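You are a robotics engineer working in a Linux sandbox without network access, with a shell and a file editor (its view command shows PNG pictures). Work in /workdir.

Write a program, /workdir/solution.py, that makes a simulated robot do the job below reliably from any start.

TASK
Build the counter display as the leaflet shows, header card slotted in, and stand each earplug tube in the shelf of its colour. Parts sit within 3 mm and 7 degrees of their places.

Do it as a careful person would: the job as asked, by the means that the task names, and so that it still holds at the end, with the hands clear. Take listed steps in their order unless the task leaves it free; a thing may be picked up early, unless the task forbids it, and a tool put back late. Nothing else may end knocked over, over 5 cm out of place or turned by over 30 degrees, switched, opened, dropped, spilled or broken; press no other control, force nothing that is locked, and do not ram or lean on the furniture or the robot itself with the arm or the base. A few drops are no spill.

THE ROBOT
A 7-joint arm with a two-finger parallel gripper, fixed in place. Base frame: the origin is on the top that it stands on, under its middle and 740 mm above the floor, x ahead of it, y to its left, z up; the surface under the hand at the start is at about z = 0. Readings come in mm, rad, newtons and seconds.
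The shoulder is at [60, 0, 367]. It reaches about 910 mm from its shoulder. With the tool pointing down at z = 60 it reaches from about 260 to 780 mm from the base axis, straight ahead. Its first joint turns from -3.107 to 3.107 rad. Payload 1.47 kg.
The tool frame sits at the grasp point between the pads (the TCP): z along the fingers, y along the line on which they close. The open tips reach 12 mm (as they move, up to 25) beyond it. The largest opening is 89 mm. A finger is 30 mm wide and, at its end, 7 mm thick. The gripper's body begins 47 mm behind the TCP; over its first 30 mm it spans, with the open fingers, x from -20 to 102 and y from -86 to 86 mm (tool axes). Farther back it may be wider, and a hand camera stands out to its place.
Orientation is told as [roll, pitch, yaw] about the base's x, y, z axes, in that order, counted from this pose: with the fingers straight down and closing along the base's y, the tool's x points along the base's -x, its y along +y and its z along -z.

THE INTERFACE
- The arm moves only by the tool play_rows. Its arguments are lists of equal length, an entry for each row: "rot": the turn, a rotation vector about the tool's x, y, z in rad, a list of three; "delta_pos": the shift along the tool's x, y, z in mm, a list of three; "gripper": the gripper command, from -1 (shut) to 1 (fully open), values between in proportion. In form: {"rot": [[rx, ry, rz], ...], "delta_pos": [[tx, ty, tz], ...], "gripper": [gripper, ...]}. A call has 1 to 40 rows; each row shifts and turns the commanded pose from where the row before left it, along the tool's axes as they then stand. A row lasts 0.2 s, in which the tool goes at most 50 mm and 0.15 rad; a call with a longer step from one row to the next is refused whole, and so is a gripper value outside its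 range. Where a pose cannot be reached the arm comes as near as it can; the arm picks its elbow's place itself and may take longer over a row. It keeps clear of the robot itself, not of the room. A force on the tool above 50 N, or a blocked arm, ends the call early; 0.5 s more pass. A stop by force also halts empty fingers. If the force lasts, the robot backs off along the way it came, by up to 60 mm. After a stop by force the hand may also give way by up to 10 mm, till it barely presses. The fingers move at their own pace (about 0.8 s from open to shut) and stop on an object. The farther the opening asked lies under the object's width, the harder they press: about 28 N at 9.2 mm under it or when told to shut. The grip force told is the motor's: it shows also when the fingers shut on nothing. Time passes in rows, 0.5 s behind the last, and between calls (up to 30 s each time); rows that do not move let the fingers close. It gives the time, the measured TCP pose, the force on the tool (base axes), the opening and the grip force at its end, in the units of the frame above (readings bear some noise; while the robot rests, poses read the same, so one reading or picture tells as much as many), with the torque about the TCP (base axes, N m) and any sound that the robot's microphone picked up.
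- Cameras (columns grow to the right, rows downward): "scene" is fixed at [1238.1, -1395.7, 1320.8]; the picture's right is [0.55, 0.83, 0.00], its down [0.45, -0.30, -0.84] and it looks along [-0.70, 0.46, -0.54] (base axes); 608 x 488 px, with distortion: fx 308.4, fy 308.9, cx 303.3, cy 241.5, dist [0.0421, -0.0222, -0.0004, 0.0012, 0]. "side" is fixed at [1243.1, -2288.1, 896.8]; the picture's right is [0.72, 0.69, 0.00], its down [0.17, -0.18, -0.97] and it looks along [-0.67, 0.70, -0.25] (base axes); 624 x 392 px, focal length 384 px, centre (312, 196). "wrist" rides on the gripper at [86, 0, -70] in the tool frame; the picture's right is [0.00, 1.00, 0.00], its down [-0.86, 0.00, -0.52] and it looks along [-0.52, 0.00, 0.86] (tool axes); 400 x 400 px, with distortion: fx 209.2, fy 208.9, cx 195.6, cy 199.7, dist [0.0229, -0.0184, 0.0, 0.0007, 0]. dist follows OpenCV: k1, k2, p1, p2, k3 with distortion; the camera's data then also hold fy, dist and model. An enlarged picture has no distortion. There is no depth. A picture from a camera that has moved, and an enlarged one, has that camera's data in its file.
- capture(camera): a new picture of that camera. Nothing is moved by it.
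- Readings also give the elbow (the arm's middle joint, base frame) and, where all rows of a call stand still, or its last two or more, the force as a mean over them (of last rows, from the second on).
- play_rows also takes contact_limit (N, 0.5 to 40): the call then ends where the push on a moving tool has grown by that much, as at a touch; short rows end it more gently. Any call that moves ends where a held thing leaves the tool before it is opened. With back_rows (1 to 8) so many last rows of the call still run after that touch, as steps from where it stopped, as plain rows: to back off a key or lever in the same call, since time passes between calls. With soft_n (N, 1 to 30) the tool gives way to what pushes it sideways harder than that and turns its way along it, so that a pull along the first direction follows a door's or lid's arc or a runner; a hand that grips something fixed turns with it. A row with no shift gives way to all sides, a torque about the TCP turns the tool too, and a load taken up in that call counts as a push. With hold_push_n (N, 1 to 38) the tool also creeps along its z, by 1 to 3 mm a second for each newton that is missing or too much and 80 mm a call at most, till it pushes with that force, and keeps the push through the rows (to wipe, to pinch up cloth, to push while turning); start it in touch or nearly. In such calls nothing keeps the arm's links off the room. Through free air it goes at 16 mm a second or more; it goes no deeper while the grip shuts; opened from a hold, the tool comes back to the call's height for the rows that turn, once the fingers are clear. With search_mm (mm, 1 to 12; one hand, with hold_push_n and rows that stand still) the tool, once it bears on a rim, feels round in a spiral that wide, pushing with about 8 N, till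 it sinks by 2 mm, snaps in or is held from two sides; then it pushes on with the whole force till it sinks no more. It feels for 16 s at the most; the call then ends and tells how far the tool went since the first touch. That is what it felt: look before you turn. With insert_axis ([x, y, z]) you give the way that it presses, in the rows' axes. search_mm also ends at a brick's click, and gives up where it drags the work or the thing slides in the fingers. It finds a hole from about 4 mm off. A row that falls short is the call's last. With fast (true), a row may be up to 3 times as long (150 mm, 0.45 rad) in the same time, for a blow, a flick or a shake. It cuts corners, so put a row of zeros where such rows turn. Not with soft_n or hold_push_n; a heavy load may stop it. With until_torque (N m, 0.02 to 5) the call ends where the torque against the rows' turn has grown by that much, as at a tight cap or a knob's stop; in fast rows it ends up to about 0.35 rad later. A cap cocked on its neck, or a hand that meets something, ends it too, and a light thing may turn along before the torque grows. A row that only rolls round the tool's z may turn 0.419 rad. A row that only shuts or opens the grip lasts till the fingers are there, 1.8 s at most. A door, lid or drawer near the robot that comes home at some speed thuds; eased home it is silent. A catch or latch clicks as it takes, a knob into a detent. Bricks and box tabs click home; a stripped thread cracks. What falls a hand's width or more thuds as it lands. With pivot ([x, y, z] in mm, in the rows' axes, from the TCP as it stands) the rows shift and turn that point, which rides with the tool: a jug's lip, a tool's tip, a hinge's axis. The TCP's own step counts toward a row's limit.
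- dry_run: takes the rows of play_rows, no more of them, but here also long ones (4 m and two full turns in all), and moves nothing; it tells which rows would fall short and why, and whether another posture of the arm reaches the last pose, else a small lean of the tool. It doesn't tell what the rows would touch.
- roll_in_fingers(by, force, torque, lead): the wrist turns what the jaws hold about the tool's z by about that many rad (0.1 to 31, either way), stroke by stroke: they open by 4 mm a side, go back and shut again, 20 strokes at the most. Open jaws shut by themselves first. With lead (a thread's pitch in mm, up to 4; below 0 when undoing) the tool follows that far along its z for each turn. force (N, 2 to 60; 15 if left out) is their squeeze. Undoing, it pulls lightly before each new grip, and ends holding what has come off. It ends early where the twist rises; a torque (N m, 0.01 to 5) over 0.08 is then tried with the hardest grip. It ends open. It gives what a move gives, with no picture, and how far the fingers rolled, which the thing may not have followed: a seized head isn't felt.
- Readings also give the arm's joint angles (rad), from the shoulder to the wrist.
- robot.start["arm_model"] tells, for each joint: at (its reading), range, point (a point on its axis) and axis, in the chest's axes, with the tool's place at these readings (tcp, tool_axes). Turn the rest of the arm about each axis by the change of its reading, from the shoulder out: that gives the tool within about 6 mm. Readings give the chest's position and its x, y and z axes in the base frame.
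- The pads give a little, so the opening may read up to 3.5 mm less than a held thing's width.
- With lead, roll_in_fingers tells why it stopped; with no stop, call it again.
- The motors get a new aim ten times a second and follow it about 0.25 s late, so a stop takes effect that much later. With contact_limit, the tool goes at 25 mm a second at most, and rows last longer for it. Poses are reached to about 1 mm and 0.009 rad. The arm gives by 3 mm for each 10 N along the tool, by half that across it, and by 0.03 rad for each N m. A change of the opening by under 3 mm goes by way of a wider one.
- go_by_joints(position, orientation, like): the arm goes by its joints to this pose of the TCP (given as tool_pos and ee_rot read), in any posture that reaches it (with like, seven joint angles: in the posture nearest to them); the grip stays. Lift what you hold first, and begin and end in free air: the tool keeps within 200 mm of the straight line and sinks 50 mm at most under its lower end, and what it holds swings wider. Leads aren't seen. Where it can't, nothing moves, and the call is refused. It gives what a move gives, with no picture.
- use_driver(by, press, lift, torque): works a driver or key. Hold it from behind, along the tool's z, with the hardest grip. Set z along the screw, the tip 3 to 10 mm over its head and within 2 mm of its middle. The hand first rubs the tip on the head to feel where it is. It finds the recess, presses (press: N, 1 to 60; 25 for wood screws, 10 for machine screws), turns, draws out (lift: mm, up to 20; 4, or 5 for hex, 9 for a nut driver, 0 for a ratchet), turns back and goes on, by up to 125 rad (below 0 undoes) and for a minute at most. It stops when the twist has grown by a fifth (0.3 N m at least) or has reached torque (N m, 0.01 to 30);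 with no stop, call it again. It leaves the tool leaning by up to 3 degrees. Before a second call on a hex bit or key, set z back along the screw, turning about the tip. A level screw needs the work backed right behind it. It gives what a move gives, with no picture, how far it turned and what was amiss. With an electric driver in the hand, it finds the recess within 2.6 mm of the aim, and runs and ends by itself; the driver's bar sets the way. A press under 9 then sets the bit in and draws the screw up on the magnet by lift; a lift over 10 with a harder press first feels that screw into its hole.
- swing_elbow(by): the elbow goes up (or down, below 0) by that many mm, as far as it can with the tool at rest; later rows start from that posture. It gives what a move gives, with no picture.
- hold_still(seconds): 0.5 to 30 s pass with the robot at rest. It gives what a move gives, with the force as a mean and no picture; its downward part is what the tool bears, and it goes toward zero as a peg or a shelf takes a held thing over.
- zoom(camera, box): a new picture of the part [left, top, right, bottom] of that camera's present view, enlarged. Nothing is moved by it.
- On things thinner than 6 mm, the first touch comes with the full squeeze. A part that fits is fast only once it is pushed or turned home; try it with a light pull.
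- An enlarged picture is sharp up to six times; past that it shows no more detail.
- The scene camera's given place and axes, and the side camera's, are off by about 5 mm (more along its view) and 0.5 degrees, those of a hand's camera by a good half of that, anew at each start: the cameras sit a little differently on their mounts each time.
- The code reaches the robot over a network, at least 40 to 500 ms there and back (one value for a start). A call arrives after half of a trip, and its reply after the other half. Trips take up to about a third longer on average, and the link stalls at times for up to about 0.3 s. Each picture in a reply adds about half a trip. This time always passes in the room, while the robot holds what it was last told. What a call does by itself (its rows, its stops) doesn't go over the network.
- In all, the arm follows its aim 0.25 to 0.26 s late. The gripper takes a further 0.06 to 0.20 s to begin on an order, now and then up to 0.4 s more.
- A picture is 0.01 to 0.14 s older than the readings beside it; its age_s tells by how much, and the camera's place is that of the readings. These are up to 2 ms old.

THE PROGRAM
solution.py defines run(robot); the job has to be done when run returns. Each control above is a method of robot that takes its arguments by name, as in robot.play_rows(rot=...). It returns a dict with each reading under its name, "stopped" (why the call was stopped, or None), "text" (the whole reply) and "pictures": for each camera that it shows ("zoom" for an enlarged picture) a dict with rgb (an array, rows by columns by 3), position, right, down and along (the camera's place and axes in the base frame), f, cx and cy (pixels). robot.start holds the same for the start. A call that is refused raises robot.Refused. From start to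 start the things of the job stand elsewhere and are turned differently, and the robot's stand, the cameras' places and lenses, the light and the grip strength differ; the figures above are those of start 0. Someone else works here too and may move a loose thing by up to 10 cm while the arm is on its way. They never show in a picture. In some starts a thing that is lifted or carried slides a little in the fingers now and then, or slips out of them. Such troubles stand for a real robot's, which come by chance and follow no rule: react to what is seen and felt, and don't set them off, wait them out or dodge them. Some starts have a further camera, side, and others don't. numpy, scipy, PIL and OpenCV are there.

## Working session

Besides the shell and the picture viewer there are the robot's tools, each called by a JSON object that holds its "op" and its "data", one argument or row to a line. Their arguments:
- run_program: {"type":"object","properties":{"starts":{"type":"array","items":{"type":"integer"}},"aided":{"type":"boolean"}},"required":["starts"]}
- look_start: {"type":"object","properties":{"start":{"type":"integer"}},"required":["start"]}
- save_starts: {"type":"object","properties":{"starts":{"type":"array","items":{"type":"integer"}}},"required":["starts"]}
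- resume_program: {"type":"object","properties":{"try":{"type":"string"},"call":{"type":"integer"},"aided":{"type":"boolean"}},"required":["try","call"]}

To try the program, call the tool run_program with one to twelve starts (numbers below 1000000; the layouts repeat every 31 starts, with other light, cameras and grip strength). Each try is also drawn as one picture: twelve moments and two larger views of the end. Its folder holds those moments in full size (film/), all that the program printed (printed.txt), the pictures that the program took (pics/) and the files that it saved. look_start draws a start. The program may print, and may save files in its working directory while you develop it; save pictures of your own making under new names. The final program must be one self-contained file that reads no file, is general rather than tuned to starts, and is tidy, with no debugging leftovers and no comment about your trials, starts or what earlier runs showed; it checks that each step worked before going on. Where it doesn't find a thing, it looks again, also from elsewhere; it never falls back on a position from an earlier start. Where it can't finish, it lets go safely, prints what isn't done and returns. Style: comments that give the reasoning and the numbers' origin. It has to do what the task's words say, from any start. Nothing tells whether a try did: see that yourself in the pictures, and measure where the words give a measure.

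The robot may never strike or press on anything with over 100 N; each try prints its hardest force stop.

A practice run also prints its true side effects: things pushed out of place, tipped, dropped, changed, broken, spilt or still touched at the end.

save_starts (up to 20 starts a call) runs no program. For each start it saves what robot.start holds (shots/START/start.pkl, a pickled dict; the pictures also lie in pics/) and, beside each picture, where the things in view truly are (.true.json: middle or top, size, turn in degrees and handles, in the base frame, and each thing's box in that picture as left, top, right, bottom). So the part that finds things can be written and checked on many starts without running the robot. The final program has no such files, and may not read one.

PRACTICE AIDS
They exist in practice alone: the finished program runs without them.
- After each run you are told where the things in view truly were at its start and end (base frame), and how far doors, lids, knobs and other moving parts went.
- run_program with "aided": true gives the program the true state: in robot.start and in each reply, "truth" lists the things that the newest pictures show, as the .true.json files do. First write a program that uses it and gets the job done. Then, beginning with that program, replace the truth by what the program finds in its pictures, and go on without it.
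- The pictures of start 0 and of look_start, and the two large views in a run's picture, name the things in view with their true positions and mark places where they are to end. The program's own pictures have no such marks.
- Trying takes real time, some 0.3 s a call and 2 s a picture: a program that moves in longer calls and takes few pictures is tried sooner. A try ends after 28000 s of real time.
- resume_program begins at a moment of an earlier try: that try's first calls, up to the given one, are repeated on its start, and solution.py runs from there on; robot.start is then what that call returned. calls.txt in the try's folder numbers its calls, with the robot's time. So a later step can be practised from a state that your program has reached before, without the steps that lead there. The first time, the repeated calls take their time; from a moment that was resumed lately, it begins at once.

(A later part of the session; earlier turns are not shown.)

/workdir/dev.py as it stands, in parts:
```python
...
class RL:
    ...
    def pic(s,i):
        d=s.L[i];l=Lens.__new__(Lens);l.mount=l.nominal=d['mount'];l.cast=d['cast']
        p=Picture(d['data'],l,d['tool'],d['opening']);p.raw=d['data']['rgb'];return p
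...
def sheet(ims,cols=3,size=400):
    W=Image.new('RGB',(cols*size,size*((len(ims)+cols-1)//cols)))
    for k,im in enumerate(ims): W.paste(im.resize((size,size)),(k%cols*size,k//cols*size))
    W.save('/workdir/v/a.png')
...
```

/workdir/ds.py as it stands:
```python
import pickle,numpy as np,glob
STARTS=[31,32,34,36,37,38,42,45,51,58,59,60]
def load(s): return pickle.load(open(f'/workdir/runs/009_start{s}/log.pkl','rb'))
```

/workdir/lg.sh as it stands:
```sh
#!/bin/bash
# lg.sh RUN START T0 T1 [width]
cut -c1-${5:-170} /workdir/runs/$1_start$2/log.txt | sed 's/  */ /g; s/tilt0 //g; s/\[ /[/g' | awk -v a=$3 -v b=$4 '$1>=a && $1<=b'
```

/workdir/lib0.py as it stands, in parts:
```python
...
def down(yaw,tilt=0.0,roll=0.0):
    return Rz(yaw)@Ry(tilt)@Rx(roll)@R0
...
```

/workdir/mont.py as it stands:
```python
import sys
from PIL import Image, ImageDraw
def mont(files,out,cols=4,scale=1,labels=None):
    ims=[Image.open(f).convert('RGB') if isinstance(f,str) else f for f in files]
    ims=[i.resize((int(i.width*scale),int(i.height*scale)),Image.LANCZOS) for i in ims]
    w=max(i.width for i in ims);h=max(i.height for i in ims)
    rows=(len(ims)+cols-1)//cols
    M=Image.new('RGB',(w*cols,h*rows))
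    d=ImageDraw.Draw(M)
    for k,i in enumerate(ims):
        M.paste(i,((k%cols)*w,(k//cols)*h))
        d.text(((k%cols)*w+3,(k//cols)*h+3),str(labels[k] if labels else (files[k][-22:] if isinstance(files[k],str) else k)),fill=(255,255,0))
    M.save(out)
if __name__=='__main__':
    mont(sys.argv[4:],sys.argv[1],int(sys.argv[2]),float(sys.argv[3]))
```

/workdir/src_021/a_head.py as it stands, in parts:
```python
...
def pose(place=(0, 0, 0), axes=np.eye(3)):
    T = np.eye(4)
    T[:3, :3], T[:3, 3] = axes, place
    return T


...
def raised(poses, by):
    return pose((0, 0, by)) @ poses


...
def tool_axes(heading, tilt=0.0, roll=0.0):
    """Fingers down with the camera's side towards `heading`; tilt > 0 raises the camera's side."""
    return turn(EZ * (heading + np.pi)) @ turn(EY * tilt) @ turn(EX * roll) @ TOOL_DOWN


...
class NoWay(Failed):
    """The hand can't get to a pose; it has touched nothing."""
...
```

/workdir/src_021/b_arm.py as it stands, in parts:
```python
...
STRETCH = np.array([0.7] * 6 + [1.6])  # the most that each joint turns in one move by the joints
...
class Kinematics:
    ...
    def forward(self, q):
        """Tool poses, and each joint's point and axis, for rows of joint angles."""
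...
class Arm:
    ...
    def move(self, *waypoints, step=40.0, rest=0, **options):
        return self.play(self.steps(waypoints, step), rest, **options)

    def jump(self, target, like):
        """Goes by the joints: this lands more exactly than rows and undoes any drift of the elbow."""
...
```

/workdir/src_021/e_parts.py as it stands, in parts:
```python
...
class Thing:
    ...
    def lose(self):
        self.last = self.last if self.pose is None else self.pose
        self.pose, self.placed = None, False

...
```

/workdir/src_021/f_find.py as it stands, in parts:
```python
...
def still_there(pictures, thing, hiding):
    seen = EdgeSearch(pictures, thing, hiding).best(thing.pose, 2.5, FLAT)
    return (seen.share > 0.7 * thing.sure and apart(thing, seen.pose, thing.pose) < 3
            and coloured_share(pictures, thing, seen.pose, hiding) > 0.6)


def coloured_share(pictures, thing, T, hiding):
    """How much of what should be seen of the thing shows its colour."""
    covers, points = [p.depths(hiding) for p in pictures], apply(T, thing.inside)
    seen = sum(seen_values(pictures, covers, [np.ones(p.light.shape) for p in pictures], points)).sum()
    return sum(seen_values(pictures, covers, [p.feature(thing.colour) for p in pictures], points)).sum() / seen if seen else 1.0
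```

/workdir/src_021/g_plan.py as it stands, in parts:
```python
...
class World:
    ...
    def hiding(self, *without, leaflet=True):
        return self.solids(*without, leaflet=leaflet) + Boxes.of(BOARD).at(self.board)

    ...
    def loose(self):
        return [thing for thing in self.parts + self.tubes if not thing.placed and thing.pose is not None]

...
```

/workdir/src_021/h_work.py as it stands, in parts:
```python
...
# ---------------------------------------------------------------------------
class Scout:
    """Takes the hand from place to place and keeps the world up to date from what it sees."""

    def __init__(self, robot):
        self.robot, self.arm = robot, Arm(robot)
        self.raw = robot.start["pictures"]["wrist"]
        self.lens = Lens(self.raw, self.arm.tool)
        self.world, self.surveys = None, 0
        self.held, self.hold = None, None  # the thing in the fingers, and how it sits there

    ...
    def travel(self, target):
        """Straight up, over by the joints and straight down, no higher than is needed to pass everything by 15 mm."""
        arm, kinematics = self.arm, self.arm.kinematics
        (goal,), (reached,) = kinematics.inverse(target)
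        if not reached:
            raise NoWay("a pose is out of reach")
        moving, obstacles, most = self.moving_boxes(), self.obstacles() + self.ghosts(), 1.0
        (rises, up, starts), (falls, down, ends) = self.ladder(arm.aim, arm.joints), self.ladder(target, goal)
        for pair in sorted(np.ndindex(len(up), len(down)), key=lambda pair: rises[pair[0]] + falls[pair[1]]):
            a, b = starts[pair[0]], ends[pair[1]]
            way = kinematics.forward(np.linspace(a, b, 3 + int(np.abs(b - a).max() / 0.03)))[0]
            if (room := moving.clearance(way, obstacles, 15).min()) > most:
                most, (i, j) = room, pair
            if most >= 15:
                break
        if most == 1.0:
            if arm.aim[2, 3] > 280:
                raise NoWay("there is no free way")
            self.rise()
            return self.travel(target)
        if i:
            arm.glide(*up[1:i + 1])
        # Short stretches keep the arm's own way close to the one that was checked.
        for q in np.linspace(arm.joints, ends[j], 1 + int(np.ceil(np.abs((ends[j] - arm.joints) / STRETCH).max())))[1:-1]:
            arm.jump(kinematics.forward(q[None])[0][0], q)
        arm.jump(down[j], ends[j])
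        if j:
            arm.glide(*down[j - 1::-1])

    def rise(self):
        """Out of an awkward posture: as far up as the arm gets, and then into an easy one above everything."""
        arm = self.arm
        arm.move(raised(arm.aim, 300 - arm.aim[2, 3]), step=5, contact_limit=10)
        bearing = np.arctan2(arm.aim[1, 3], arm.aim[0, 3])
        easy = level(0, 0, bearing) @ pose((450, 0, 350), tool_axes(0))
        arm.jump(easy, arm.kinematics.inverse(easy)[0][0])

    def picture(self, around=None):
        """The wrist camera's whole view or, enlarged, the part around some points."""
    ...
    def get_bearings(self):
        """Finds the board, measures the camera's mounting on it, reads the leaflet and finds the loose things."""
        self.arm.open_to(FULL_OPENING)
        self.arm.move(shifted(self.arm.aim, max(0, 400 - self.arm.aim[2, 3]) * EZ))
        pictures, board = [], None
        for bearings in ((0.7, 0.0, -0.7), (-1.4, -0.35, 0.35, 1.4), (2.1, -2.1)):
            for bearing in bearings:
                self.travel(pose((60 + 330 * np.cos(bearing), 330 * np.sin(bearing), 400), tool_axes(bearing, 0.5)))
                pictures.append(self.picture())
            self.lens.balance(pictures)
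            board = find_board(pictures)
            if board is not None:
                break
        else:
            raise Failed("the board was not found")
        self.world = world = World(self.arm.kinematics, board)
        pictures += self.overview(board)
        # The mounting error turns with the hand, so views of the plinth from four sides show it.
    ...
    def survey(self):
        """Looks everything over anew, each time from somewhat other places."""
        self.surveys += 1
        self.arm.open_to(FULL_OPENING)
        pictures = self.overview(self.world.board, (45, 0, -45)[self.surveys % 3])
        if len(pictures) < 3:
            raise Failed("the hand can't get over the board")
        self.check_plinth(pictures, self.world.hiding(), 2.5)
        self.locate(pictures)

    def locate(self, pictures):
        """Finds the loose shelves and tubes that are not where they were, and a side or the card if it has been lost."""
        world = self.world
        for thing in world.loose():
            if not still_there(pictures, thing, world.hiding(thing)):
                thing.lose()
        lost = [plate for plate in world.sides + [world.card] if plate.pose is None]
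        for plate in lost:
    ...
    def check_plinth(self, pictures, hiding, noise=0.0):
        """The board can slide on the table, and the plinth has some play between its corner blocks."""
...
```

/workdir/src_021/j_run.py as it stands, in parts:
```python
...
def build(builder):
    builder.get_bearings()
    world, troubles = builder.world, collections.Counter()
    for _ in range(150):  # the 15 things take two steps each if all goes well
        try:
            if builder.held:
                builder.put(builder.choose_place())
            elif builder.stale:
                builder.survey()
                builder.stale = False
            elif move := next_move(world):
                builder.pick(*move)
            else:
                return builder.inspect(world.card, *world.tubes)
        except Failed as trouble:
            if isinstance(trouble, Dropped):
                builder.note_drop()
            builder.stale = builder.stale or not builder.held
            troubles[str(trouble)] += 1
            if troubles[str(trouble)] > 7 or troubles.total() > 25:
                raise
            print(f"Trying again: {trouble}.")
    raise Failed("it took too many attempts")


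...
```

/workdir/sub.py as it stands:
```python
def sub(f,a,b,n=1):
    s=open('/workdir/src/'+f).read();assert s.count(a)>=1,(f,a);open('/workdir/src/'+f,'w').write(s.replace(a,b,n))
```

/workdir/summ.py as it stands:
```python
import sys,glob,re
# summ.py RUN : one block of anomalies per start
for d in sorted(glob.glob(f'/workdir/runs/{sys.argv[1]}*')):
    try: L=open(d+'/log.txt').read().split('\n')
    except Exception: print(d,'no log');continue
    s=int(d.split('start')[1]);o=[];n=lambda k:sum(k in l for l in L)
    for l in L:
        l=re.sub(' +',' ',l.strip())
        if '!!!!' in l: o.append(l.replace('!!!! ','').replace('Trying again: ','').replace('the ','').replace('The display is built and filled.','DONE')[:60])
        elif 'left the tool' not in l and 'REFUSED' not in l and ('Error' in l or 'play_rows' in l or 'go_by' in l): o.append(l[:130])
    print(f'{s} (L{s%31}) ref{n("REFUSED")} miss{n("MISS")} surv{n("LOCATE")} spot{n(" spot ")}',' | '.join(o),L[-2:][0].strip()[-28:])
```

```bash
cd /workdir && cat > t.py <<'E'
from sub import sub
sub('h_work.py','''            if arm.aim[2, 3] > 280:
                raise NoWay("there is no free way")''','''            if arm.aim[2, 3] > ALOFT:
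                raise NoWay("there is no free way")''')
sub('h_work.py','''        # Short stretches keep the arm's own way close to the one that was checked.
        for q in np.linspace(arm.joints, ends[j], 1 + int(np.ceil(np.abs((ends[j] - arm.joints) / STRETCH).max())))[1:-1]:
            arm.jump(kinematics.forward(q[None])[0][0], q)
        arm.jump(down[j], ends[j])
''','''        try:  # short stretches keep the arm's own way close to the one that was checked
            stretches = int(np.ceil(np.abs((ends[j] - arm.joints) / STRETCH).max()))
            for q in np.linspace(arm.joints, ends[j], 1 + stretches)[1:-1]:
                arm.jump(kinematics.forward(q[None])[0][0], q)
        except NoWay:  # high up, the arm may as well choose its own way
            if min(arm.aim[2, 3], down[j, 2, 3]) < ALOFT + 50:
                raise
        arm.jump(down[j], ends[j])
''')
sub('h_work.py','''class Scout:
''','''ALOFT = 280.0  # above the leaflet, which is the tallest thing; a move by the joints may sink by 50 mm


class Scout:
''')
sub('h_work.py','''raised(arm.aim, 300 - arm.aim[2, 3])''','''raised(arm.aim, ALOFT + 20 - arm.aim[2, 3])''')
sub('h_work.py','''                self.travel(pose((60 + 330 * np.cos(bearing), 330 * np.sin(bearing), 400), tool_axes(bearing, 0.5)))
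                pictures.append(self.picture())
''','''                outlook = pose((60 + 330 * np.cos(bearing), 330 * np.sin(bearing), 400), tool_axes(bearing, 0.5))
                try:
                    self.travel(outlook)
                except NoWay:  # the arm may start with its elbow far out; rows leave the elbow to the arm
                    self.arm.move(outlook)
                pictures.append(self.picture())
''')
sub('h_work.py','''        self.check_plinth(pictures, self.world.hiding(), 2.5)
        self.locate(pictures)

    def locate(self, pictures):
        """Finds the loose shelves and tubes that are not where they were, and a side or the card if it has been lost."""
        world = self.world
        for thing in world.loose():
            if not still_there(pictures, thing, world.hiding(thing)):
                thing.lose()
''','''        self.check_plinth(pictures, self.world.hiding(), 2.5)
        for thing in self.world.loose():
            if not still_there(pictures, thing, self.world.hiding(thing)):
                thing.lose()
        self.locate(pictures)

    def locate(self, pictures):
        """Finds all things whose poses are not known."""
        world = self.world
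''')
sub('f_find.py','''coloured_share(pictures, thing, seen.pose, hiding) > 0.6)''','''coloured_share(pictures, thing, seen.pose, hiding) > 0.5)''')
sub('j_run.py','''    builder.get_bearings()
    world, troubles = builder.world, collections.Counter()
    for _ in range(150):  # the 15 things take two steps each if all goes well
        try:
            if builder.held:
''','''    troubles = collections.Counter()
    for _ in range(150):  # the 15 things take two steps each if all goes well
        world = builder.world
        try:
            if not (world and world.parts):
                builder.get_bearings()
            elif builder.held:
''')
E
python3 t.py && ./build.sh dev
```

```text
2063 solution.py
```

{"op": "run_program", "data": {
  "starts": [156,175,174,161,173,150,145,162,151,153],
  "aided": true
}}

```text
start 156: the program ran to its end; ended at 985 s after 573 calls; force stops 0; side effects: none; picture: runs/022_start156/film.png
truly, at the start (base frame, mm): stepped side middle [220.0, 130.0, 76.0], turned 0.0 degrees; stepped side middle [300.0, 130.0, 76.0], turned 0.0 degrees; display shelf middle [695.0, 160.0, 19.0], turned 0.0 degrees; earplug tube middle [746.0, -67.0, 27.0], turned 117.0 degrees; earplug tube middle [183.0, 70.0, 38.0], turned 153.0 degrees; earplug tube middle [262.0, 192.0, 38.0], turned -116.0 degrees; display shelf middle [745.0, 227.0, 19.0], turned -12.0 degrees; earplug tube middle [344.0, 111.0, 38.0], turned -80.0 degrees; earplug tube middle [570.0, 245.0, 38.0], turned -97.0 degrees; earplug tube middle [602.0, 233.0, 38.0], turned 1.0 degrees; display shelf middle [843.0, 16.0, 8.0], turned 97.0 degrees; earplug tube middle [625.0, 118.0, 38.0], turned 132.0 degrees; earplug tube middle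 [199.0, 306.0, 27.0], turned 2.0 degrees; earplug tube middle [424.0, 18.0, 38.0], turned -83.0 degrees; header card middle [260.0, 242.0, 51.0], turned 0.0 degrees; towel middle [14.0, 385.0, 20.0], its own corners [[35.0, 288.0, 26.0], [-39.0, 271.0, 3.0], [-36.0, 318.0, 14.0], [128.0, 412.0, 12.0]], 27% lying open
truly, at the end (base frame, mm): stepped side middle [395.0, 129.0, 81.0], turned 0.0 degrees; stepped side middle [545.0, 129.0, 81.0], turned 0.0 degrees; display shelf middle [471.0, 83.0, 47.0], turned 0.0 degrees; earplug tube middle [471.0, 82.0, 70.0], turned 64.0 degrees; earplug tube middle [511.0, 82.0, 70.0], turned 115.0 degrees; earplug tube middle [431.0, 82.0, 70.0], turned 140.0 degrees; display shelf middle [470.0, 121.0, 72.0], turned -180.0 degrees; earplug tube middle [430.0, 120.0, 95.0], turned -31.0 degrees; earplug tube middle [510.0, 121.0, 95.0], turned -43.0 degrees; earplug tube middle [470.0, 121.0, 95.0], turned 103.0 degrees; display shelf middle [470.0, 159.0, 97.0], turned 0.0 degrees; earplug tube middle [430.0, 158.0, 120.0], turned 53.0 degrees; earplug tube middle [470.0, 158.0, 120.0], turned 79.0 degrees; earplug tube middle [510.0, 158.0, 120.0], turned -143.0 degrees; header card middle [469.0, 186.0, 134.0], turned 0.0 degrees; display plinth middle [470.0, 129.0, 19.0], turned 0.0 degrees
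The display is built and filled.

start 175: the program ran to its end; ended at 1063 s after 600 calls; force stops 0; side effects: none; picture: runs/022_start175/film.png
truly, at the start (base frame, mm): stepped side middle [280.0, 130.0, 76.0], turned -90.0 degrees; stepped side middle [280.0, 50.0, 76.0], turned -90.0 degrees; display shelf middle [310.0, -345.0, 19.0], turned -90.0 degrees; earplug tube middle [404.0, -270.0, 38.0], turned 138.0 degrees; earplug tube middle [272.0, 16.0, 38.0], turned -85.0 degrees; earplug tube middle [391.0, -121.0, 38.0], turned -149.0 degrees; display shelf middle [225.0, -473.0, 14.0], turned -177.0 degrees; earplug tube middle [363.0, 187.0, 38.0], turned 171.0 degrees; earplug tube middle [409.0, -425.0, 38.0], turned 50.0 degrees; earplug tube middle [73.0, -382.0, 27.0], turned 49.0 degrees; display shelf middle [240.0, -345.0, 19.0], turned -90.0 degrees; earplug tube middle [453.0, -400.0, 27.0], turned -165.0 degrees; earplug tube middle [233.0, 168.0, 38.0], turned -127.0 degrees; earplug tube middle [417.0, -335.0, 38.0], turned -33.0 degrees; header card middle [392.0, 90.0, 51.0], turned -90.0 degrees; display leaflet middle [555.0, -126.0, 133.0], turned -90.0 degrees
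truly, at the end (base frame, mm): stepped side middle [279.0, -45.0, 81.0], turned -90.0 degrees; stepped side middle [279.0, -195.0, 81.0], turned -90.0 degrees; display shelf middle [232.0, -120.0, 47.0], turned 90.0 degrees; earplug tube middle [232.0, -161.0, 70.0], turned -112.0 degrees; earplug tube middle [231.0, -120.0, 70.0], turned -149.0 degrees; earplug tube middle [232.0, -80.0, 70.0], turned -49.0 degrees; display shelf middle [271.0, -120.0, 72.0], turned 90.0 degrees; earplug tube middle [272.0, -160.0, 95.0], turned 179.0 degrees; earplug tube middle [270.0, -121.0, 95.0], turned 170.0 degrees; earplug tube middle [272.0, -80.0, 95.0], turned 144.0 degrees; display shelf middle [308.0, -120.0, 97.0], turned 90.0 degrees; earplug tube middle [308.0, -160.0, 120.0], turned -142.0 degrees; earplug tube middle [308.0, -120.0, 120.0], turned -28.0 degrees; earplug tube middle [308.0, -80.0, 120.0], turned -80.0 degrees; header card middle [336.0, -120.0, 134.0], turned -90.0 degrees; display plinth middle [279.0, -120.0, 19.0], turned -90.0 degrees
The display is built and filled.

start 174: the program ran to its end; ended at 1011 s after 527 calls; force stops 0; side effects: none; picture: runs/022_start174/film.png
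truly, at the start (base frame, mm): stepped side middle [280.0, 130.0, 76.0], turned -90.0 degrees; stepped side middle [280.0, 50.0, 76.0], turned -90.0 degrees; display shelf middle [310.0, -345.0, 19.0], turned -90.0 degrees; earplug tube middle [207.0, -501.0, 27.0], turned -140.0 degrees; display shelf middle [361.0, -405.0, 19.0], turned -93.0 degrees; earplug tube middle [419.0, -410.0, 38.0], turned 44.0 degrees; earplug tube middle [442.0, -357.0, 27.0], turned 78.0 degrees; display shelf middle [110.0, -473.0, 8.0], turned 99.0 degrees; earplug tube middle [392.0, -123.0, 38.0], turned 167.0 degrees; header card middle [392.0, 90.0, 51.0], turned -90.0 degrees; display leaflet middle [551.0, -79.0, 133.0], turned -88.0 degrees; display plinth middle [280.0, -120.0, 19.0], turned -90.0 degrees; display board middle [280.0, -120.0, 12.0], turned -90.0 degrees
truly, at the end (base frame, mm): stepped side middle [280.0, -45.0, 81.0], turned -90.0 degrees; stepped side middle [280.0, -195.0, 81.0], turned -90.0 degrees; display shelf middle [234.0, -121.0, 47.0], turned 90.0 degrees; earplug tube middle [233.0, -120.0, 70.0], turned -163.0 degrees; earplug tube middle [235.0, -80.0, 70.0], turned 68.0 degrees; earplug tube middle [235.0, -160.0, 70.0], turned -107.0 degrees; display shelf middle [272.0, -121.0, 72.0], turned 90.0 degrees; earplug tube middle [272.0, -160.0, 95.0], turned 4.0 degrees; earplug tube middle [272.0, -120.0, 95.0], turned 148.0 degrees; earplug tube middle [273.0, -81.0, 95.0], turned -77.0 degrees; display shelf middle [310.0, -120.0, 97.0], turned 90.0 degrees; earplug tube middle [309.0, -160.0, 120.0], turned 76.0 degrees; earplug tube middle [309.0, -80.0, 120.0], turned -136.0 degrees; earplug tube middle [310.0, -121.0, 120.0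], turned -163.0 degrees; header card middle [336.0, -119.0, 134.0], turned -90.0 degrees; display plinth middle [280.0, -120.0, 19.0], turned -90.0 degrees
The display is built and filled.

start 161: the program ran to its end; ended at 1234 s after 714 calls; force stops 0; side effects: none; picture: runs/022_start161/film.png
truly, at the start (base frame, mm): stepped side middle [280.0, -70.0, 76.0], turned -90.0 degrees; stepped side middle [280.0, -150.0, 76.0], turned -90.0 degrees; display shelf middle [310.0, -545.0, 19.0], turned -90.0 degrees; earplug tube middle [99.0, -668.0, 27.0], turned 104.0 degrees; earplug tube middle [345.0, -12.0, 38.0], turned 47.0 degrees; earplug tube middle [195.0, -199.0, 38.0], turned 138.0 degrees; display shelf middle [428.0, -331.0, 15.0], turned -90.0 degrees; earplug tube middle [236.0, -186.0, 38.0], turned -28.0 degrees; earplug tube middle [183.0, -710.0, 27.0], turned 91.0 degrees; earplug tube middle [331.0, -183.0, 38.0], turned 11.0 degrees; display shelf middle [242.0, -632.0, 19.0], turned 86.0 degrees; earplug tube middle [302.0, -674.0, 27.0], turned -110.0 degrees; earplug tube middle [262.0, -104.0, 38.0], turned 144.0 degrees; earplug tube middle [115.0, -608.0, 27.0], turned 84.0 degrees; header card middle [392.0, -110.0, 51.0], turned -90.0 degrees; towel middle [535.0, 137.0, 20.0], its own corners [[438.0, 115.0, 26.0], [420.0, 190.0, 3.0], [468.0, 186.0, 14.0], [562.0, 23.0, 12.0]], 27% lying open
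truly, at the end (base frame, mm): stepped side middle [278.0, -245.0, 81.0], turned -90.0 degrees; stepped side middle [278.0, -395.0, 81.0], turned -90.0 degrees; display shelf middle [232.0, -321.0, 47.0], turned -90.0 degrees; earplug tube middle [231.0, -362.0, 70.0], turned -49.0 degrees; earplug tube middle [231.0, -281.0, 70.0], turned 19.0 degrees; earplug tube middle [231.0, -321.0, 70.0], turned -20.0 degrees; display shelf middle [270.0, -321.0, 72.0], turned -90.0 degrees; earplug tube middle [269.0, -361.0, 95.0], turned 123.0 degrees; earplug tube middle [270.0, -282.0, 95.0], turned -49.0 degrees; earplug tube middle [269.0, -320.0, 95.0], turned -44.0 degrees; display shelf middle [308.0, -320.0, 97.0], turned 90.0 degrees; earplug tube middle [307.0, -321.0, 120.0], turned -77.0 degrees; earplug tube middle [307.0, -361.0, 120.0], turned 7.0 degrees; earplug tube middle [308.0, -280.0, 120.0], turned 58.0 degrees; header card middle [335.0, -320.0, 134.0], turned -90.0 degrees; display plinth middle [279.0, -320.0, 19.0], turned -90.0 degrees
The display is built and filled.

start 173: the program ran to its end; ended at 800 s after 510 calls; force stops 0; side effects: none; picture: runs/022_start173/film.png
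truly, at the start (base frame, mm): stepped side middle [70.0, 280.0, 76.0], turned 0.0 degrees; stepped side middle [150.0, 280.0, 76.0], turned 0.0 degrees; display shelf middle [545.0, 310.0, 19.0], turned 0.0 degrees; earplug tube middle [687.0, 284.0, 27.0], turned -30.0 degrees; earplug tube middle [5.0, 271.0, 38.0], turned -73.0 degrees; earplug tube middle [42.0, 361.0, 38.0], turned -167.0 degrees; display shelf middle [450.0, 406.0, 19.0], turned -4.0 degrees; earplug tube middle [193.0, 324.0, 38.0], turned -89.0 degrees; earplug tube middle [546.0, 112.0, 9.0], turned -26.0 degrees; earplug tube middle [682.0, 185.0, 27.0], turned -72.0 degrees; display shelf middle [545.0, 240.0, 19.0], turned 0.0 degrees; earplug tube middle [186.0, 252.0, 38.0], turned 58.0 degrees; earplug tube middle [709.0, 139.0, 27.0], turned -140.0 degrees; header card middle [110.0, 392.0, 51.0], turned 0.0 degrees; display leaflet middle [339.0, 550.0, 133.0], turned 0.0 degrees; display plinth middle [320.0, 280.0, 19.0], turned 0.0 degrees
truly, at the end (base frame, mm): stepped side middle [245.0, 279.0, 81.0], turned 0.0 degrees; stepped side middle [396.0, 279.0, 81.0], turned 0.0 degrees; display shelf middle [321.0, 232.0, 47.0], turned 0.0 degrees; earplug tube middle [320.0, 232.0, 70.0], turned -78.0 degrees; earplug tube middle [361.0, 232.0, 70.0], turned 120.0 degrees; earplug tube middle [281.0, 232.0, 70.0], turned 150.0 degrees; display shelf middle [321.0, 270.0, 72.0], turned -180.0 degrees; earplug tube middle [281.0, 269.0, 95.0], turned 0.0 degrees; earplug tube middle [320.0, 270.0, 95.0], turned -177.0 degrees; earplug tube middle [361.0, 270.0, 95.0], turned -33.0 degrees; display shelf middle [321.0, 308.0, 97.0], turned 0.0 degrees; earplug tube middle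 [361.0, 307.0, 120.0], turned 10.0 degrees; earplug tube middle [281.0, 307.0, 120.0], turned 140.0 degrees; earplug tube middle [321.0, 308.0, 120.0], turned 38.0 degrees; header card middle [321.0, 335.0, 134.0], turned 0.0 degrees; display plinth middle [320.0, 279.0, 19.0], turned 0.0 degrees
The display is built and filled.

start 150: the program ran to its end; ended at 1007 s after 563 calls; force stops 0; side effects: none; picture: runs/022_start150/film.png
truly, at the start (base frame, mm): stepped side middle [247.0, 148.0, 76.0], turned -45.0 degrees; stepped side middle [304.0, 92.0, 76.0], turned -45.0 degrees; display shelf middle [605.0, -166.0, 19.0], turned -45.0 degrees; earplug tube middle [457.0, -332.0, 27.0], turned 75.0 degrees; earplug tube middle [286.0, 16.0, 38.0], turned -69.0 degrees; earplug tube middle [253.0, 233.0, 38.0], turned -120.0 degrees; display shelf middle [744.0, -116.0, 16.0], turned 19.0 degrees; earplug tube middle [257.0, -158.0, 27.0], turned -29.0 degrees; earplug tube middle [704.0, -268.0, 9.0], turned -136.0 degrees; earplug tube middle [536.0, -358.0, 27.0], turned -62.0 degrees; display shelf middle [555.0, -216.0, 19.0], turned -45.0 degrees; earplug tube middle [648.0, -362.0, 27.0], turned 83.0 degrees; earplug tube middle [264.0, -101.0, 27.0], turned -136.0 degrees; earplug tube middle [628.0, -320.0, 27.0], turned 4.0 degrees; header card middle [355.0, 199.0, 51.0], turned -45.0 degrees; display plinth middle [424.0, -28.0, 19.0], turned -45.0 degrees
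truly, at the end (base frame, mm): stepped side middle [371.0, 24.0, 81.0], turned -45.0 degrees; stepped side middle [477.0, -82.0, 81.0], turned -45.0 degrees; display shelf middle [391.0, -62.0, 47.0], turned -45.0 degrees; earplug tube middle [362.0, -34.0, 70.0], turned 59.0 degrees; earplug tube middle [391.0, -62.0, 70.0], turned 29.0 degrees; earplug tube middle [420.0, -91.0, 70.0], turned -155.0 degrees; display shelf middle [419.0, -34.0, 72.0], turned -45.0 degrees; earplug tube middle [419.0, -35.0, 95.0], turned -95.0 degrees; earplug tube middle [448.0, -62.0, 95.0], turned 25.0 degrees; earplug tube middle [391.0, -7.0, 95.0], turned -59.0 degrees; display shelf middle [445.0, -8.0, 97.0], turned -45.0 degrees; earplug tube middle [444.0, -9.0, 120.0], turned 32.0 degrees; earplug tube middle [473.0, -37.0, 120.0], turned 178.0 degrees; earplug tube middle [416.0, 19.0, 120.0], turned -154.0 degrees; header card middle [464.0, 11.0, 134.0], turned -45.0 degrees; display plinth middle [424.0, -29.0, 19.0], turned -45.0 degrees
The display is built and filled.

start 145: the program ran to its end; ended at 1544 s after 908 calls; force stops 4, the hardest at 50 N; side effects: none; picture: runs/022_start145/film.png
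truly, at the start (base frame, mm): stepped side middle [318.0, 78.0, 76.0], turned -45.0 degrees; stepped side middle [375.0, 21.0, 76.0], turned -45.0 degrees; display shelf middle [703.0, -255.0, 19.0], turned 141.0 degrees; earplug tube middle [580.0, -468.0, 27.0], turned 58.0 degrees; earplug tube middle [240.0, 98.0, 38.0], turned -43.0 degrees; earplug tube middle [322.0, 181.0, 38.0], turned 6.0 degrees; display shelf middle [726.0, -169.0, 19.0], turned -36.0 degrees; earplug tube middle [315.0, -160.0, 27.0], turned 47.0 degrees; earplug tube middle [646.0, -467.0, 27.0], turned -34.0 degrees; earplug tube middle [578.0, 8.0, 38.0], turned -19.0 degrees; display shelf middle [626.0, -286.0, 19.0], turned -45.0 degrees; earplug tube middle [705.0, -441.0, 27.0], turned -82.0 degrees; earplug tube middle [289.0, 98.0, 38.0], turned -100.0 degrees; earplug tube middle [540.0, -299.0, 38.0], turned 5.0 degrees; header card middle [426.0, 129.0, 51.0], turned -45.0 degrees; display plinth middle [495.0, -99.0, 19.0], turned -45.0 degrees
truly, at the end (base frame, mm): stepped side middle [442.0, -46.0, 81.0], turned -45.0 degrees; stepped side middle [548.0, -152.0, 81.0], turned -45.0 degrees; display shelf middle [463.0, -132.0, 47.0], turned 135.0 degrees; earplug tube middle [580.0, -468.0, 27.0], turned 58.0 degrees; earplug tube middle [240.0, 98.0, 38.0], turned -43.0 degrees; earplug tube middle [322.0, 181.0, 38.0], turned 6.0 degrees; display shelf middle [490.0, -106.0, 72.0], turned -45.0 degrees; earplug tube middle [315.0, -160.0, 27.0], turned 47.0 degrees; earplug tube middle [646.0, -467.0, 27.0], turned -34.0 degrees; earplug tube middle [578.0, 8.0, 38.0], turned -19.0 degrees; display shelf middle [517.0, -78.0, 97.0], turned -45.0 degrees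; earplug tube middle [705.0, -441.0, 27.0], turned -82.0 degrees; earplug tube middle [289.0, 98.0, 38.0], turned -100.0 degrees; earplug tube middle [540.0, -299.0, 38.0], turned 5.0 degrees; header card middle [510.0, 7.0, 47.0], turned -47.0 degrees; display plinth middle [496.0, -99.0, 19.0], turned -45.0 degrees
Stopped: the header card was not found.
Not in place: header card, blue tube, blue tube, blue tube, green tube, green tube, green tube, red tube, red tube, red tube

start 162: the program ran to its end; ended at 946 s after 576 calls; force stops 0; side effects: none; picture: runs/022_start162/film.png
truly, at the start (base frame, mm): stepped side middle [247.0, 148.0, 76.0], turned -45.0 degrees; stepped side middle [304.0, 92.0, 76.0], turned -45.0 degrees; display shelf middle [626.0, -190.0, 19.0], turned 138.0 degrees; earplug tube middle [649.0, -329.0, 9.0], turned -134.0 degrees; earplug tube middle [303.0, 39.0, 38.0], turned -116.0 degrees; earplug tube middle [283.0, -129.0, 27.0], turned -38.0 degrees; display shelf middle [724.0, -88.0, 16.0], turned 42.0 degrees; earplug tube middle [216.0, 183.0, 38.0], turned 145.0 degrees; earplug tube middle [486.0, -327.0, 9.0], turned 138.0 degrees; earplug tube middle [439.0, -199.0, 38.0], turned 5.0 degrees; display shelf middle [555.0, -216.0, 19.0], turned -45.0 degrees; earplug tube middle [583.0, -21.0, 38.0], turned 49.0 degrees; earplug tube middle [263.0, -83.0, 27.0], turned -152.0 degrees; earplug tube middle [513.0, -373.0, 27.0], turned 159.0 degrees; header card middle [355.0, 199.0, 51.0], turned -45.0 degrees; display plinth middle [424.0, -28.0, 19.0], turned -45.0 degrees
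truly, at the end (base frame, mm): stepped side middle [371.0, 24.0, 81.0], turned -45.0 degrees; stepped side middle [477.0, -82.0, 81.0], turned -45.0 degrees; display shelf middle [392.0, -63.0, 47.0], turned 135.0 degrees; earplug tube middle [420.0, -92.0, 70.0], turned -41.0 degrees; earplug tube middle [391.0, -63.0, 70.0], turned -11.0 degrees; earplug tube middle [363.0, -35.0, 70.0], turned -141.0 degrees; display shelf middle [419.0, -35.0, 72.0], turned 135.0 degrees; earplug tube middle [391.0, -7.0, 95.0], turned -146.0 degrees; earplug tube middle [447.0, -64.0, 95.0], turned 50.0 degrees; earplug tube middle [419.0, -36.0, 95.0], turned 171.0 degrees; display shelf middle [445.0, -8.0, 97.0], turned -45.0 degrees; earplug tube middle [416.0, 19.0, 120.0], turned -60.0 degrees; earplug tube middle [473.0, -37.0, 120.0], turned 157.0 degrees; earplug tube middle [444.0, -8.0, 120.0], turned 23.0 degrees; header card middle [464.0, 11.0, 134.0], turned -45.0 degrees; display plinth middle [424.0, -29.0, 19.0], turned -45.0 degrees
The display is built and filled.

start 151: the program ran to its end; ended at 1017 s after 635 calls; force stops 0; side effects: none; picture: runs/022_start151/film.png
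truly, at the start (base frame, mm): stepped side middle [270.0, 130.0, 76.0], turned 0.0 degrees; stepped side middle [350.0, 130.0, 76.0], turned 0.0 degrees; display shelf middle [745.0, 160.0, 19.0], turned 0.0 degrees; earplug tube middle [861.0, -32.0, 27.0], turned -10.0 degrees; earplug tube middle [484.0, 236.0, 38.0], turned 17.0 degrees; display shelf middle [745.0, 230.0, 19.0], turned 0.0 degrees; earplug tube middle [284.0, 20.0, 38.0], turned 0.0 degrees; earplug tube middle [740.0, 298.0, 9.0], turned 178.0 degrees; earplug tube middle [448.0, 23.0, 38.0], turned 157.0 degrees; display shelf middle [745.0, 90.0, 19.0], turned 0.0 degrees; earplug tube middle [635.0, 295.0, 24.0], turned 84.0 degrees; earplug tube middle [457.0, -69.0, 27.0], turned -7.0 degrees; earplug tube middle [595.0, 261.0, 38.0], turned 28.0 degrees; header card middle [310.0, 242.0, 51.0], turned 0.0 degrees; display plinth middle [520.0, 130.0, 19.0], turned 0.0 degrees; display board middle [520.0, 130.0, 12.0], turned 0.0 degrees
truly, at the end (base frame, mm): stepped side middle [445.0, 129.0, 81.0], turned 0.0 degrees; stepped side middle [595.0, 129.0, 81.0], turned 0.0 degrees; display shelf middle [520.0, 83.0, 47.0], turned 0.0 degrees; earplug tube middle [560.0, 82.0, 70.0], turned 79.0 degrees; earplug tube middle [480.0, 82.0, 70.0], turned -137.0 degrees; earplug tube middle [520.0, 82.0, 70.0], turned -168.0 degrees; display shelf middle [521.0, 121.0, 72.0], turned 0.0 degrees; earplug tube middle [521.0, 120.0, 95.0], turned 124.0 degrees; earplug tube middle [561.0, 120.0, 95.0], turned 117.0 degrees; earplug tube middle [481.0, 120.0, 95.0], turned -163.0 degrees; display shelf middle [520.0, 159.0, 97.0], turned 0.0 degrees; earplug tube middle [480.0, 158.0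, 120.0], turned 71.0 degrees; earplug tube middle [521.0, 158.0, 120.0], turned 171.0 degrees; earplug tube middle [561.0, 158.0, 120.0], turned 151.0 degrees; header card middle [519.0, 186.0, 134.0], turned 0.0 degrees; display plinth middle [520.0, 130.0, 19.0], turned 0.0 degrees
The display is built and filled.

start 153: the program ran to its end; ended at 1033 s after 607 calls; force stops 0; side effects: none; picture: runs/022_start153/film.png
truly, at the start (base frame, mm): stepped side middle [70.0, 280.0, 76.0], turned 0.0 degrees; stepped side middle [150.0, 280.0, 76.0], turned 0.0 degrees; display shelf middle [545.0, 310.0, 19.0], turned 0.0 degrees; earplug tube middle [682.0, 196.0, 27.0], turned -4.0 degrees; earplug tube middle [19.0, 274.0, 38.0], turned 54.0 degrees; earplug tube middle [118.0, 265.0, 38.0], turned 74.0 degrees; display shelf middle [562.0, 401.0, 19.0], turned 9.0 degrees; earplug tube middle [185.0, 326.0, 38.0], turned 52.0 degrees; earplug tube middle [473.0, 258.0, 38.0], turned 43.0 degrees; earplug tube middle [296.0, 145.0, 38.0], turned -98.0 degrees; display shelf middle [618.0, 253.0, 19.0], turned -174.0 degrees; earplug tube middle [582.0, 129.0, 27.0], turned 145.0 degrees; earplug tube middle [272.0, 449.0, 20.0], turned -97.0 degrees; earplug tube middle [632.0, 75.0, 27.0], turned 10.0 degrees; header card middle [110.0, 392.0, 51.0], turned 0.0 degrees; display plinth middle [320.0, 280.0, 19.0], turned 0.0 degrees
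truly, at the end (base frame, mm): stepped side middle [245.0, 279.0, 81.0], turned 0.0 degrees; stepped side middle [395.0, 279.0, 81.0], turned 0.0 degrees; display shelf middle [321.0, 233.0, 47.0], turned -180.0 degrees; earplug tube middle [360.0, 233.0, 70.0], turned -104.0 degrees; earplug tube middle [280.0, 232.0, 70.0], turned -119.0 degrees; earplug tube middle [320.0, 232.0, 70.0], turned -98.0 degrees; display shelf middle [320.0, 271.0, 72.0], turned 0.0 degrees; earplug tube middle [360.0, 270.0, 95.0], turned -8.0 degrees; earplug tube middle [280.0, 270.0, 95.0], turned -17.0 degrees; earplug tube middle [320.0, 270.0, 95.0], turned -121.0 degrees; display shelf middle [320.0, 309.0, 97.0], turned 0.0 degrees; earplug tube middle [280.0, 309.0, 120.0], turned -31.0 degrees; earplug tube middle [360.0, 309.0, 120.0], turned -1.0 degrees; earplug tube middle [320.0, 309.0, 120.0], turned 6.0 degrees; header card middle [321.0, 336.0, 134.0], turned 0.0 degrees; display plinth middle [320.0, 280.0, 19.0], turned 0.0 degrees
The display is built and filled.
```

```bash
cd /workdir; python3 summ.py 022 | cut -c1-420; grep -n "header card" runs/022_start145/log.txt | grep -m1 PICK | cut -c1-20
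```

```text
145 (L21) ref5 miss0 surv16 spot0 260 it slipped out of fingers. | 374 it slipped out of fingers. | 586 it slipped out of fingers. | 619 header card was not found. | 728 header card is no longer where it was seen. | 810 play_rows {} stopped in row 1: the force on the tool passed its limit at 50 N (the readings are from after the stop); the c op | 815 fingers did not get hold of header card. | 915 play_rows {} stopped
150 (L26) ref2 miss0 surv2 spot1 1007 DONE 7 cpu 203 calls 561 pics 101
151 (L27) ref0 miss0 surv3 spot3 1017 DONE 7 cpu 218 calls 635 pics 116
153 (L29) ref1 miss0 surv3 spot1 344 it slipped out of fingers. | 1032 DONE 2 cpu 252 calls 606 pics 111
156 (L1) ref0 miss0 surv2 spot2 984 DONE 4 cpu 283 calls 573 pics 102
161 (L6) ref5 miss0 surv5 spot3 284 fingers did not get hold of green shelf. | 377 green shelf is no longer where it was seen. | 471 green shelf is no longer where it was seen. | 1234 DONE 4 cpu 360 calls 709 pics 136
162 (L7) ref2 miss0 surv2 spot1 946 DONE 6 cpu 259 calls 574 pics 104
173 (L18) ref0 miss0 surv1 spot0 800 DONE 00 cpu 156 calls 510 pics 88
174 (L19) ref1 miss0 surv1 spot1 1010 DONE 10 cpu 150 calls 526 pics 86
175 (L20) ref1 miss0 surv2 spot1 1062 DONE 2 cpu 221 calls 599 pics 101
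55:   560 PICK heade
```

```bash
cd /workdir && T=$(grep "PICK header" runs/022_start145/log.txt | head -1 | awk '{print $1}'); ./lg.sh 022 145 $((T-15)) $((T+330)) 190 | grep -v "plausible.*False" | head -60
```

```text
 548 home -1.0 [1.3 0.4 -1. ]
 560 sits blue shelf True #63 0.45/762 1.1 [err [-0.1 -0.1 0.7] tilt 0/0] plinth [0.7 0.4 0.1] ti
 560 PICK header card [-210. 112. 11.] yaw-0 tool [-210. 112. 91.5] tilt0v yaw-0 cost 0.0 open 16 call 315
 583 picked 2.6
 583 PUT header card final [0.7 57.4 94.1] yaw-0 tool [0.4 57.4 174. ] tilt0v yaw-0 
 584 go_by_joints {} the held thing left the tool; the commanded pose is now the measured one op 0.0 F [-0.7, -0.6, 0.1]
 586 !!!! Trying again: it slipped out of the fingers.
 619 LOCATE 8 blue tube [390.4 -93.3 23.5] yaw0; blue tube [173.2 -108.9 34.5] yaw-154; blue tube [-285. -5.5 34.5] yaw-9; green tube [-84. -169.9 23.4] tilt
 619 !!!! Trying again: the header card was not found.
 667 plausible header card True #79 0.19/1498 166 col 0.68 [-40.5 103.4 13.8] tilt28 yaw-3
 667 plausible header card True #79 0.22/3370 484 col 0.55 [-72.2 -277.7 23.6] tilt72v yaw90
 694 plausible header card True #82 0.21/1771 235 col 0.56 [-75.2 -284.1 1.4] tilt90 yaw-90
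 694 close header card #82 0.21/1771 [-75.2 -284.1 1.4] tilt90 yaw-90 [err [28.4 -369.7 -45.5] tilt 90/30]
 708 close blue tube #85 0.60/469 [173.3 -110.4 34.4] yaw143 [err [-0.4 -0.5 -0. ] tilt 0/0]
 708 LOCATE 8 blue tube [390.4 -93.3 23.5] yaw0; blue tube [173.3 -110.4 34.4] yaw143; blue tube [-285. -5.5 34.5] yaw-9; green tube [-84. -169.9 23.4] tilt0
 708 PICK header card [-75.2 -284.1 1.4] tilt90 yaw-90 tool [-35.2 -292.8 21. ] tilt34v yaw-90 cost 17.9 open 89 call 401
 728 !!!! Trying again: the header card is no longer where it was seen.
 746 REFUSED go_by_joints it found no way ther [-0.99, -0.36, -0.08, 2.47, 0.51, 1.13, -1.91] [-1.17, -0.83, 0.0, 2.88, 0.53, 1.15, -1.8] [307. -257. 320.] [242. -178. 288.]
 759 plausible header card True #94 0.23/3135 466 col 0.58 [-75.7 -283.3 -2.1] tilt88 yaw-90
 759 plausible header card True #94 0.23/3141 465 col 0.58 [-75.9 -283.1 -1.2] tilt89 yaw-89
 759 plausible header card True #94 0.23/3132 464 col 0.58 [-76.1 -283.3 -1.6] tilt89 yaw-90
 759 plausible header card True #94 0.23/3141 460 col 0.58 [-75.5 -284.4 0.8] tilt89v yaw90
 789 plausible header card True #97 0.21/1775 234 col 0.56 [-75.2 -284.3 1.4] tilt90 yaw-90
 789 close header card #97 0.21/1775 [-75.2 -284.3 1.4] tilt90 yaw-90 [err [28.5 -369.9 -45.5] tilt 90/30]
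 789 LOCATE 8 blue tube [390.4 -93.3 23.5] yaw0; blue tube None; blue tube [-285. -5.5 34.5] yaw-9; green tube [-84. -169.9 23.4] yaw-93; green tube [366.8 -15
 789 PICK header card [-75.2 -284.3 1.4] tilt90 yaw-90 tool [-30.3 -366.8 23.5] tilt34v yaw-90 cost 17.9 open 83 call 445
 807 again #98 0.19/451 [0. 0. 0.] [err [28.5 -369.9 -45.5] tilt 90/30]
 810 play_rows {} stopped in row 1: the force on the tool passed its limit at 50 N (the readings are from after the stop); the c op 0.0 F [0.4, 0.1, -1.0]
 815 !!!! Trying again: the fingers did not get hold of the header card.
 845 plausible header card True #106 0.21/3438 463 col 0.57 [-74.7 -282.8 -2.3] tilt88 yaw-90
 845 plausible header card True #106 0.21/3480 449 col 0.56 [-74.9 -281.2 0.3] tilt89v yaw-90
 877 plausible header card True #109 0.22/1774 246 col 0.56 [-75.3 -284.4 1.4] tilt90 yaw-90
 877 close header card #109 0.22/1774 [-75.3 -284.4 1.4] tilt90 yaw-90 [err [28.3 -370. -45.5] tilt 90/30]
```

```bash
cd /workdir && ./lg.sh 022 145 586 700 150 | grep "plausible header" ; cat > t.py <<'E'
from dev import *
R=RL('022_start145')
ims=[]
for i in (64,66,69,72,76,80):
    p=R.pic(i);ims.append(Image.fromarray(np.clip(p.rgb*1.3,0,255).astype(np.uint8)))
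sheet(ims,3,500)
E
python3 t.py
```

```text
 619 plausible header card False #71 0.15/622 43 col 0.57 [-9.2 61.7 27.9] tilt6 yaw-2
 619 plausible header card False #71 0.11/1364 36 col 0.12 [-204. 103.7 11.4] tilt19 yaw3
 619 plausible header card False #71 0.08/1185 2 col 0.04 [-10.9 62.7 90.4] tilt4 yaw-4
 619 plausible header card False #71 0.20/2152 254 col 0.19 [-16.2 105.2 13.6] tilt5 yaw-1
 619 plausible header card False #71 0.31/920 214 col 0.84 [-62.8 26.2 -7.1] tilt76 yaw-2
 619 plausible header card False #71 0.23/2812 413 col 0.00 [85.2 -224.8 2.9] tilt88v yaw-90
 667 plausible header card False #79 0.13/816 43 col 0.00 [-11.2 61.7 25.4] tilt6 yaw1
 667 plausible header card False #79 0.15/1093 75 col 0.16 [-192.3 104.1 13.6] tilt6 yaw-0
 667 plausible header card False #79 0.13/602 27 col 0.05 [0.4 51.4 94.1] tilt3 yaw-0
 667 plausible header card True #79 0.19/1498 166 col 0.68 [-40.5 103.4 13.8] tilt28 yaw-3
 667 plausible header card False #79 0.29/855 181 col 0.81 [-63.5 25.2 -1.3] tilt77 yaw178
 667 plausible header card True #79 0.22/3370 484 col 0.55 [-72.2 -277.7 23.6] tilt72v yaw90
 694 plausible header card True #82 0.21/1771 235 col 0.56 [-75.2 -284.1 1.4] tilt90 yaw-90
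```

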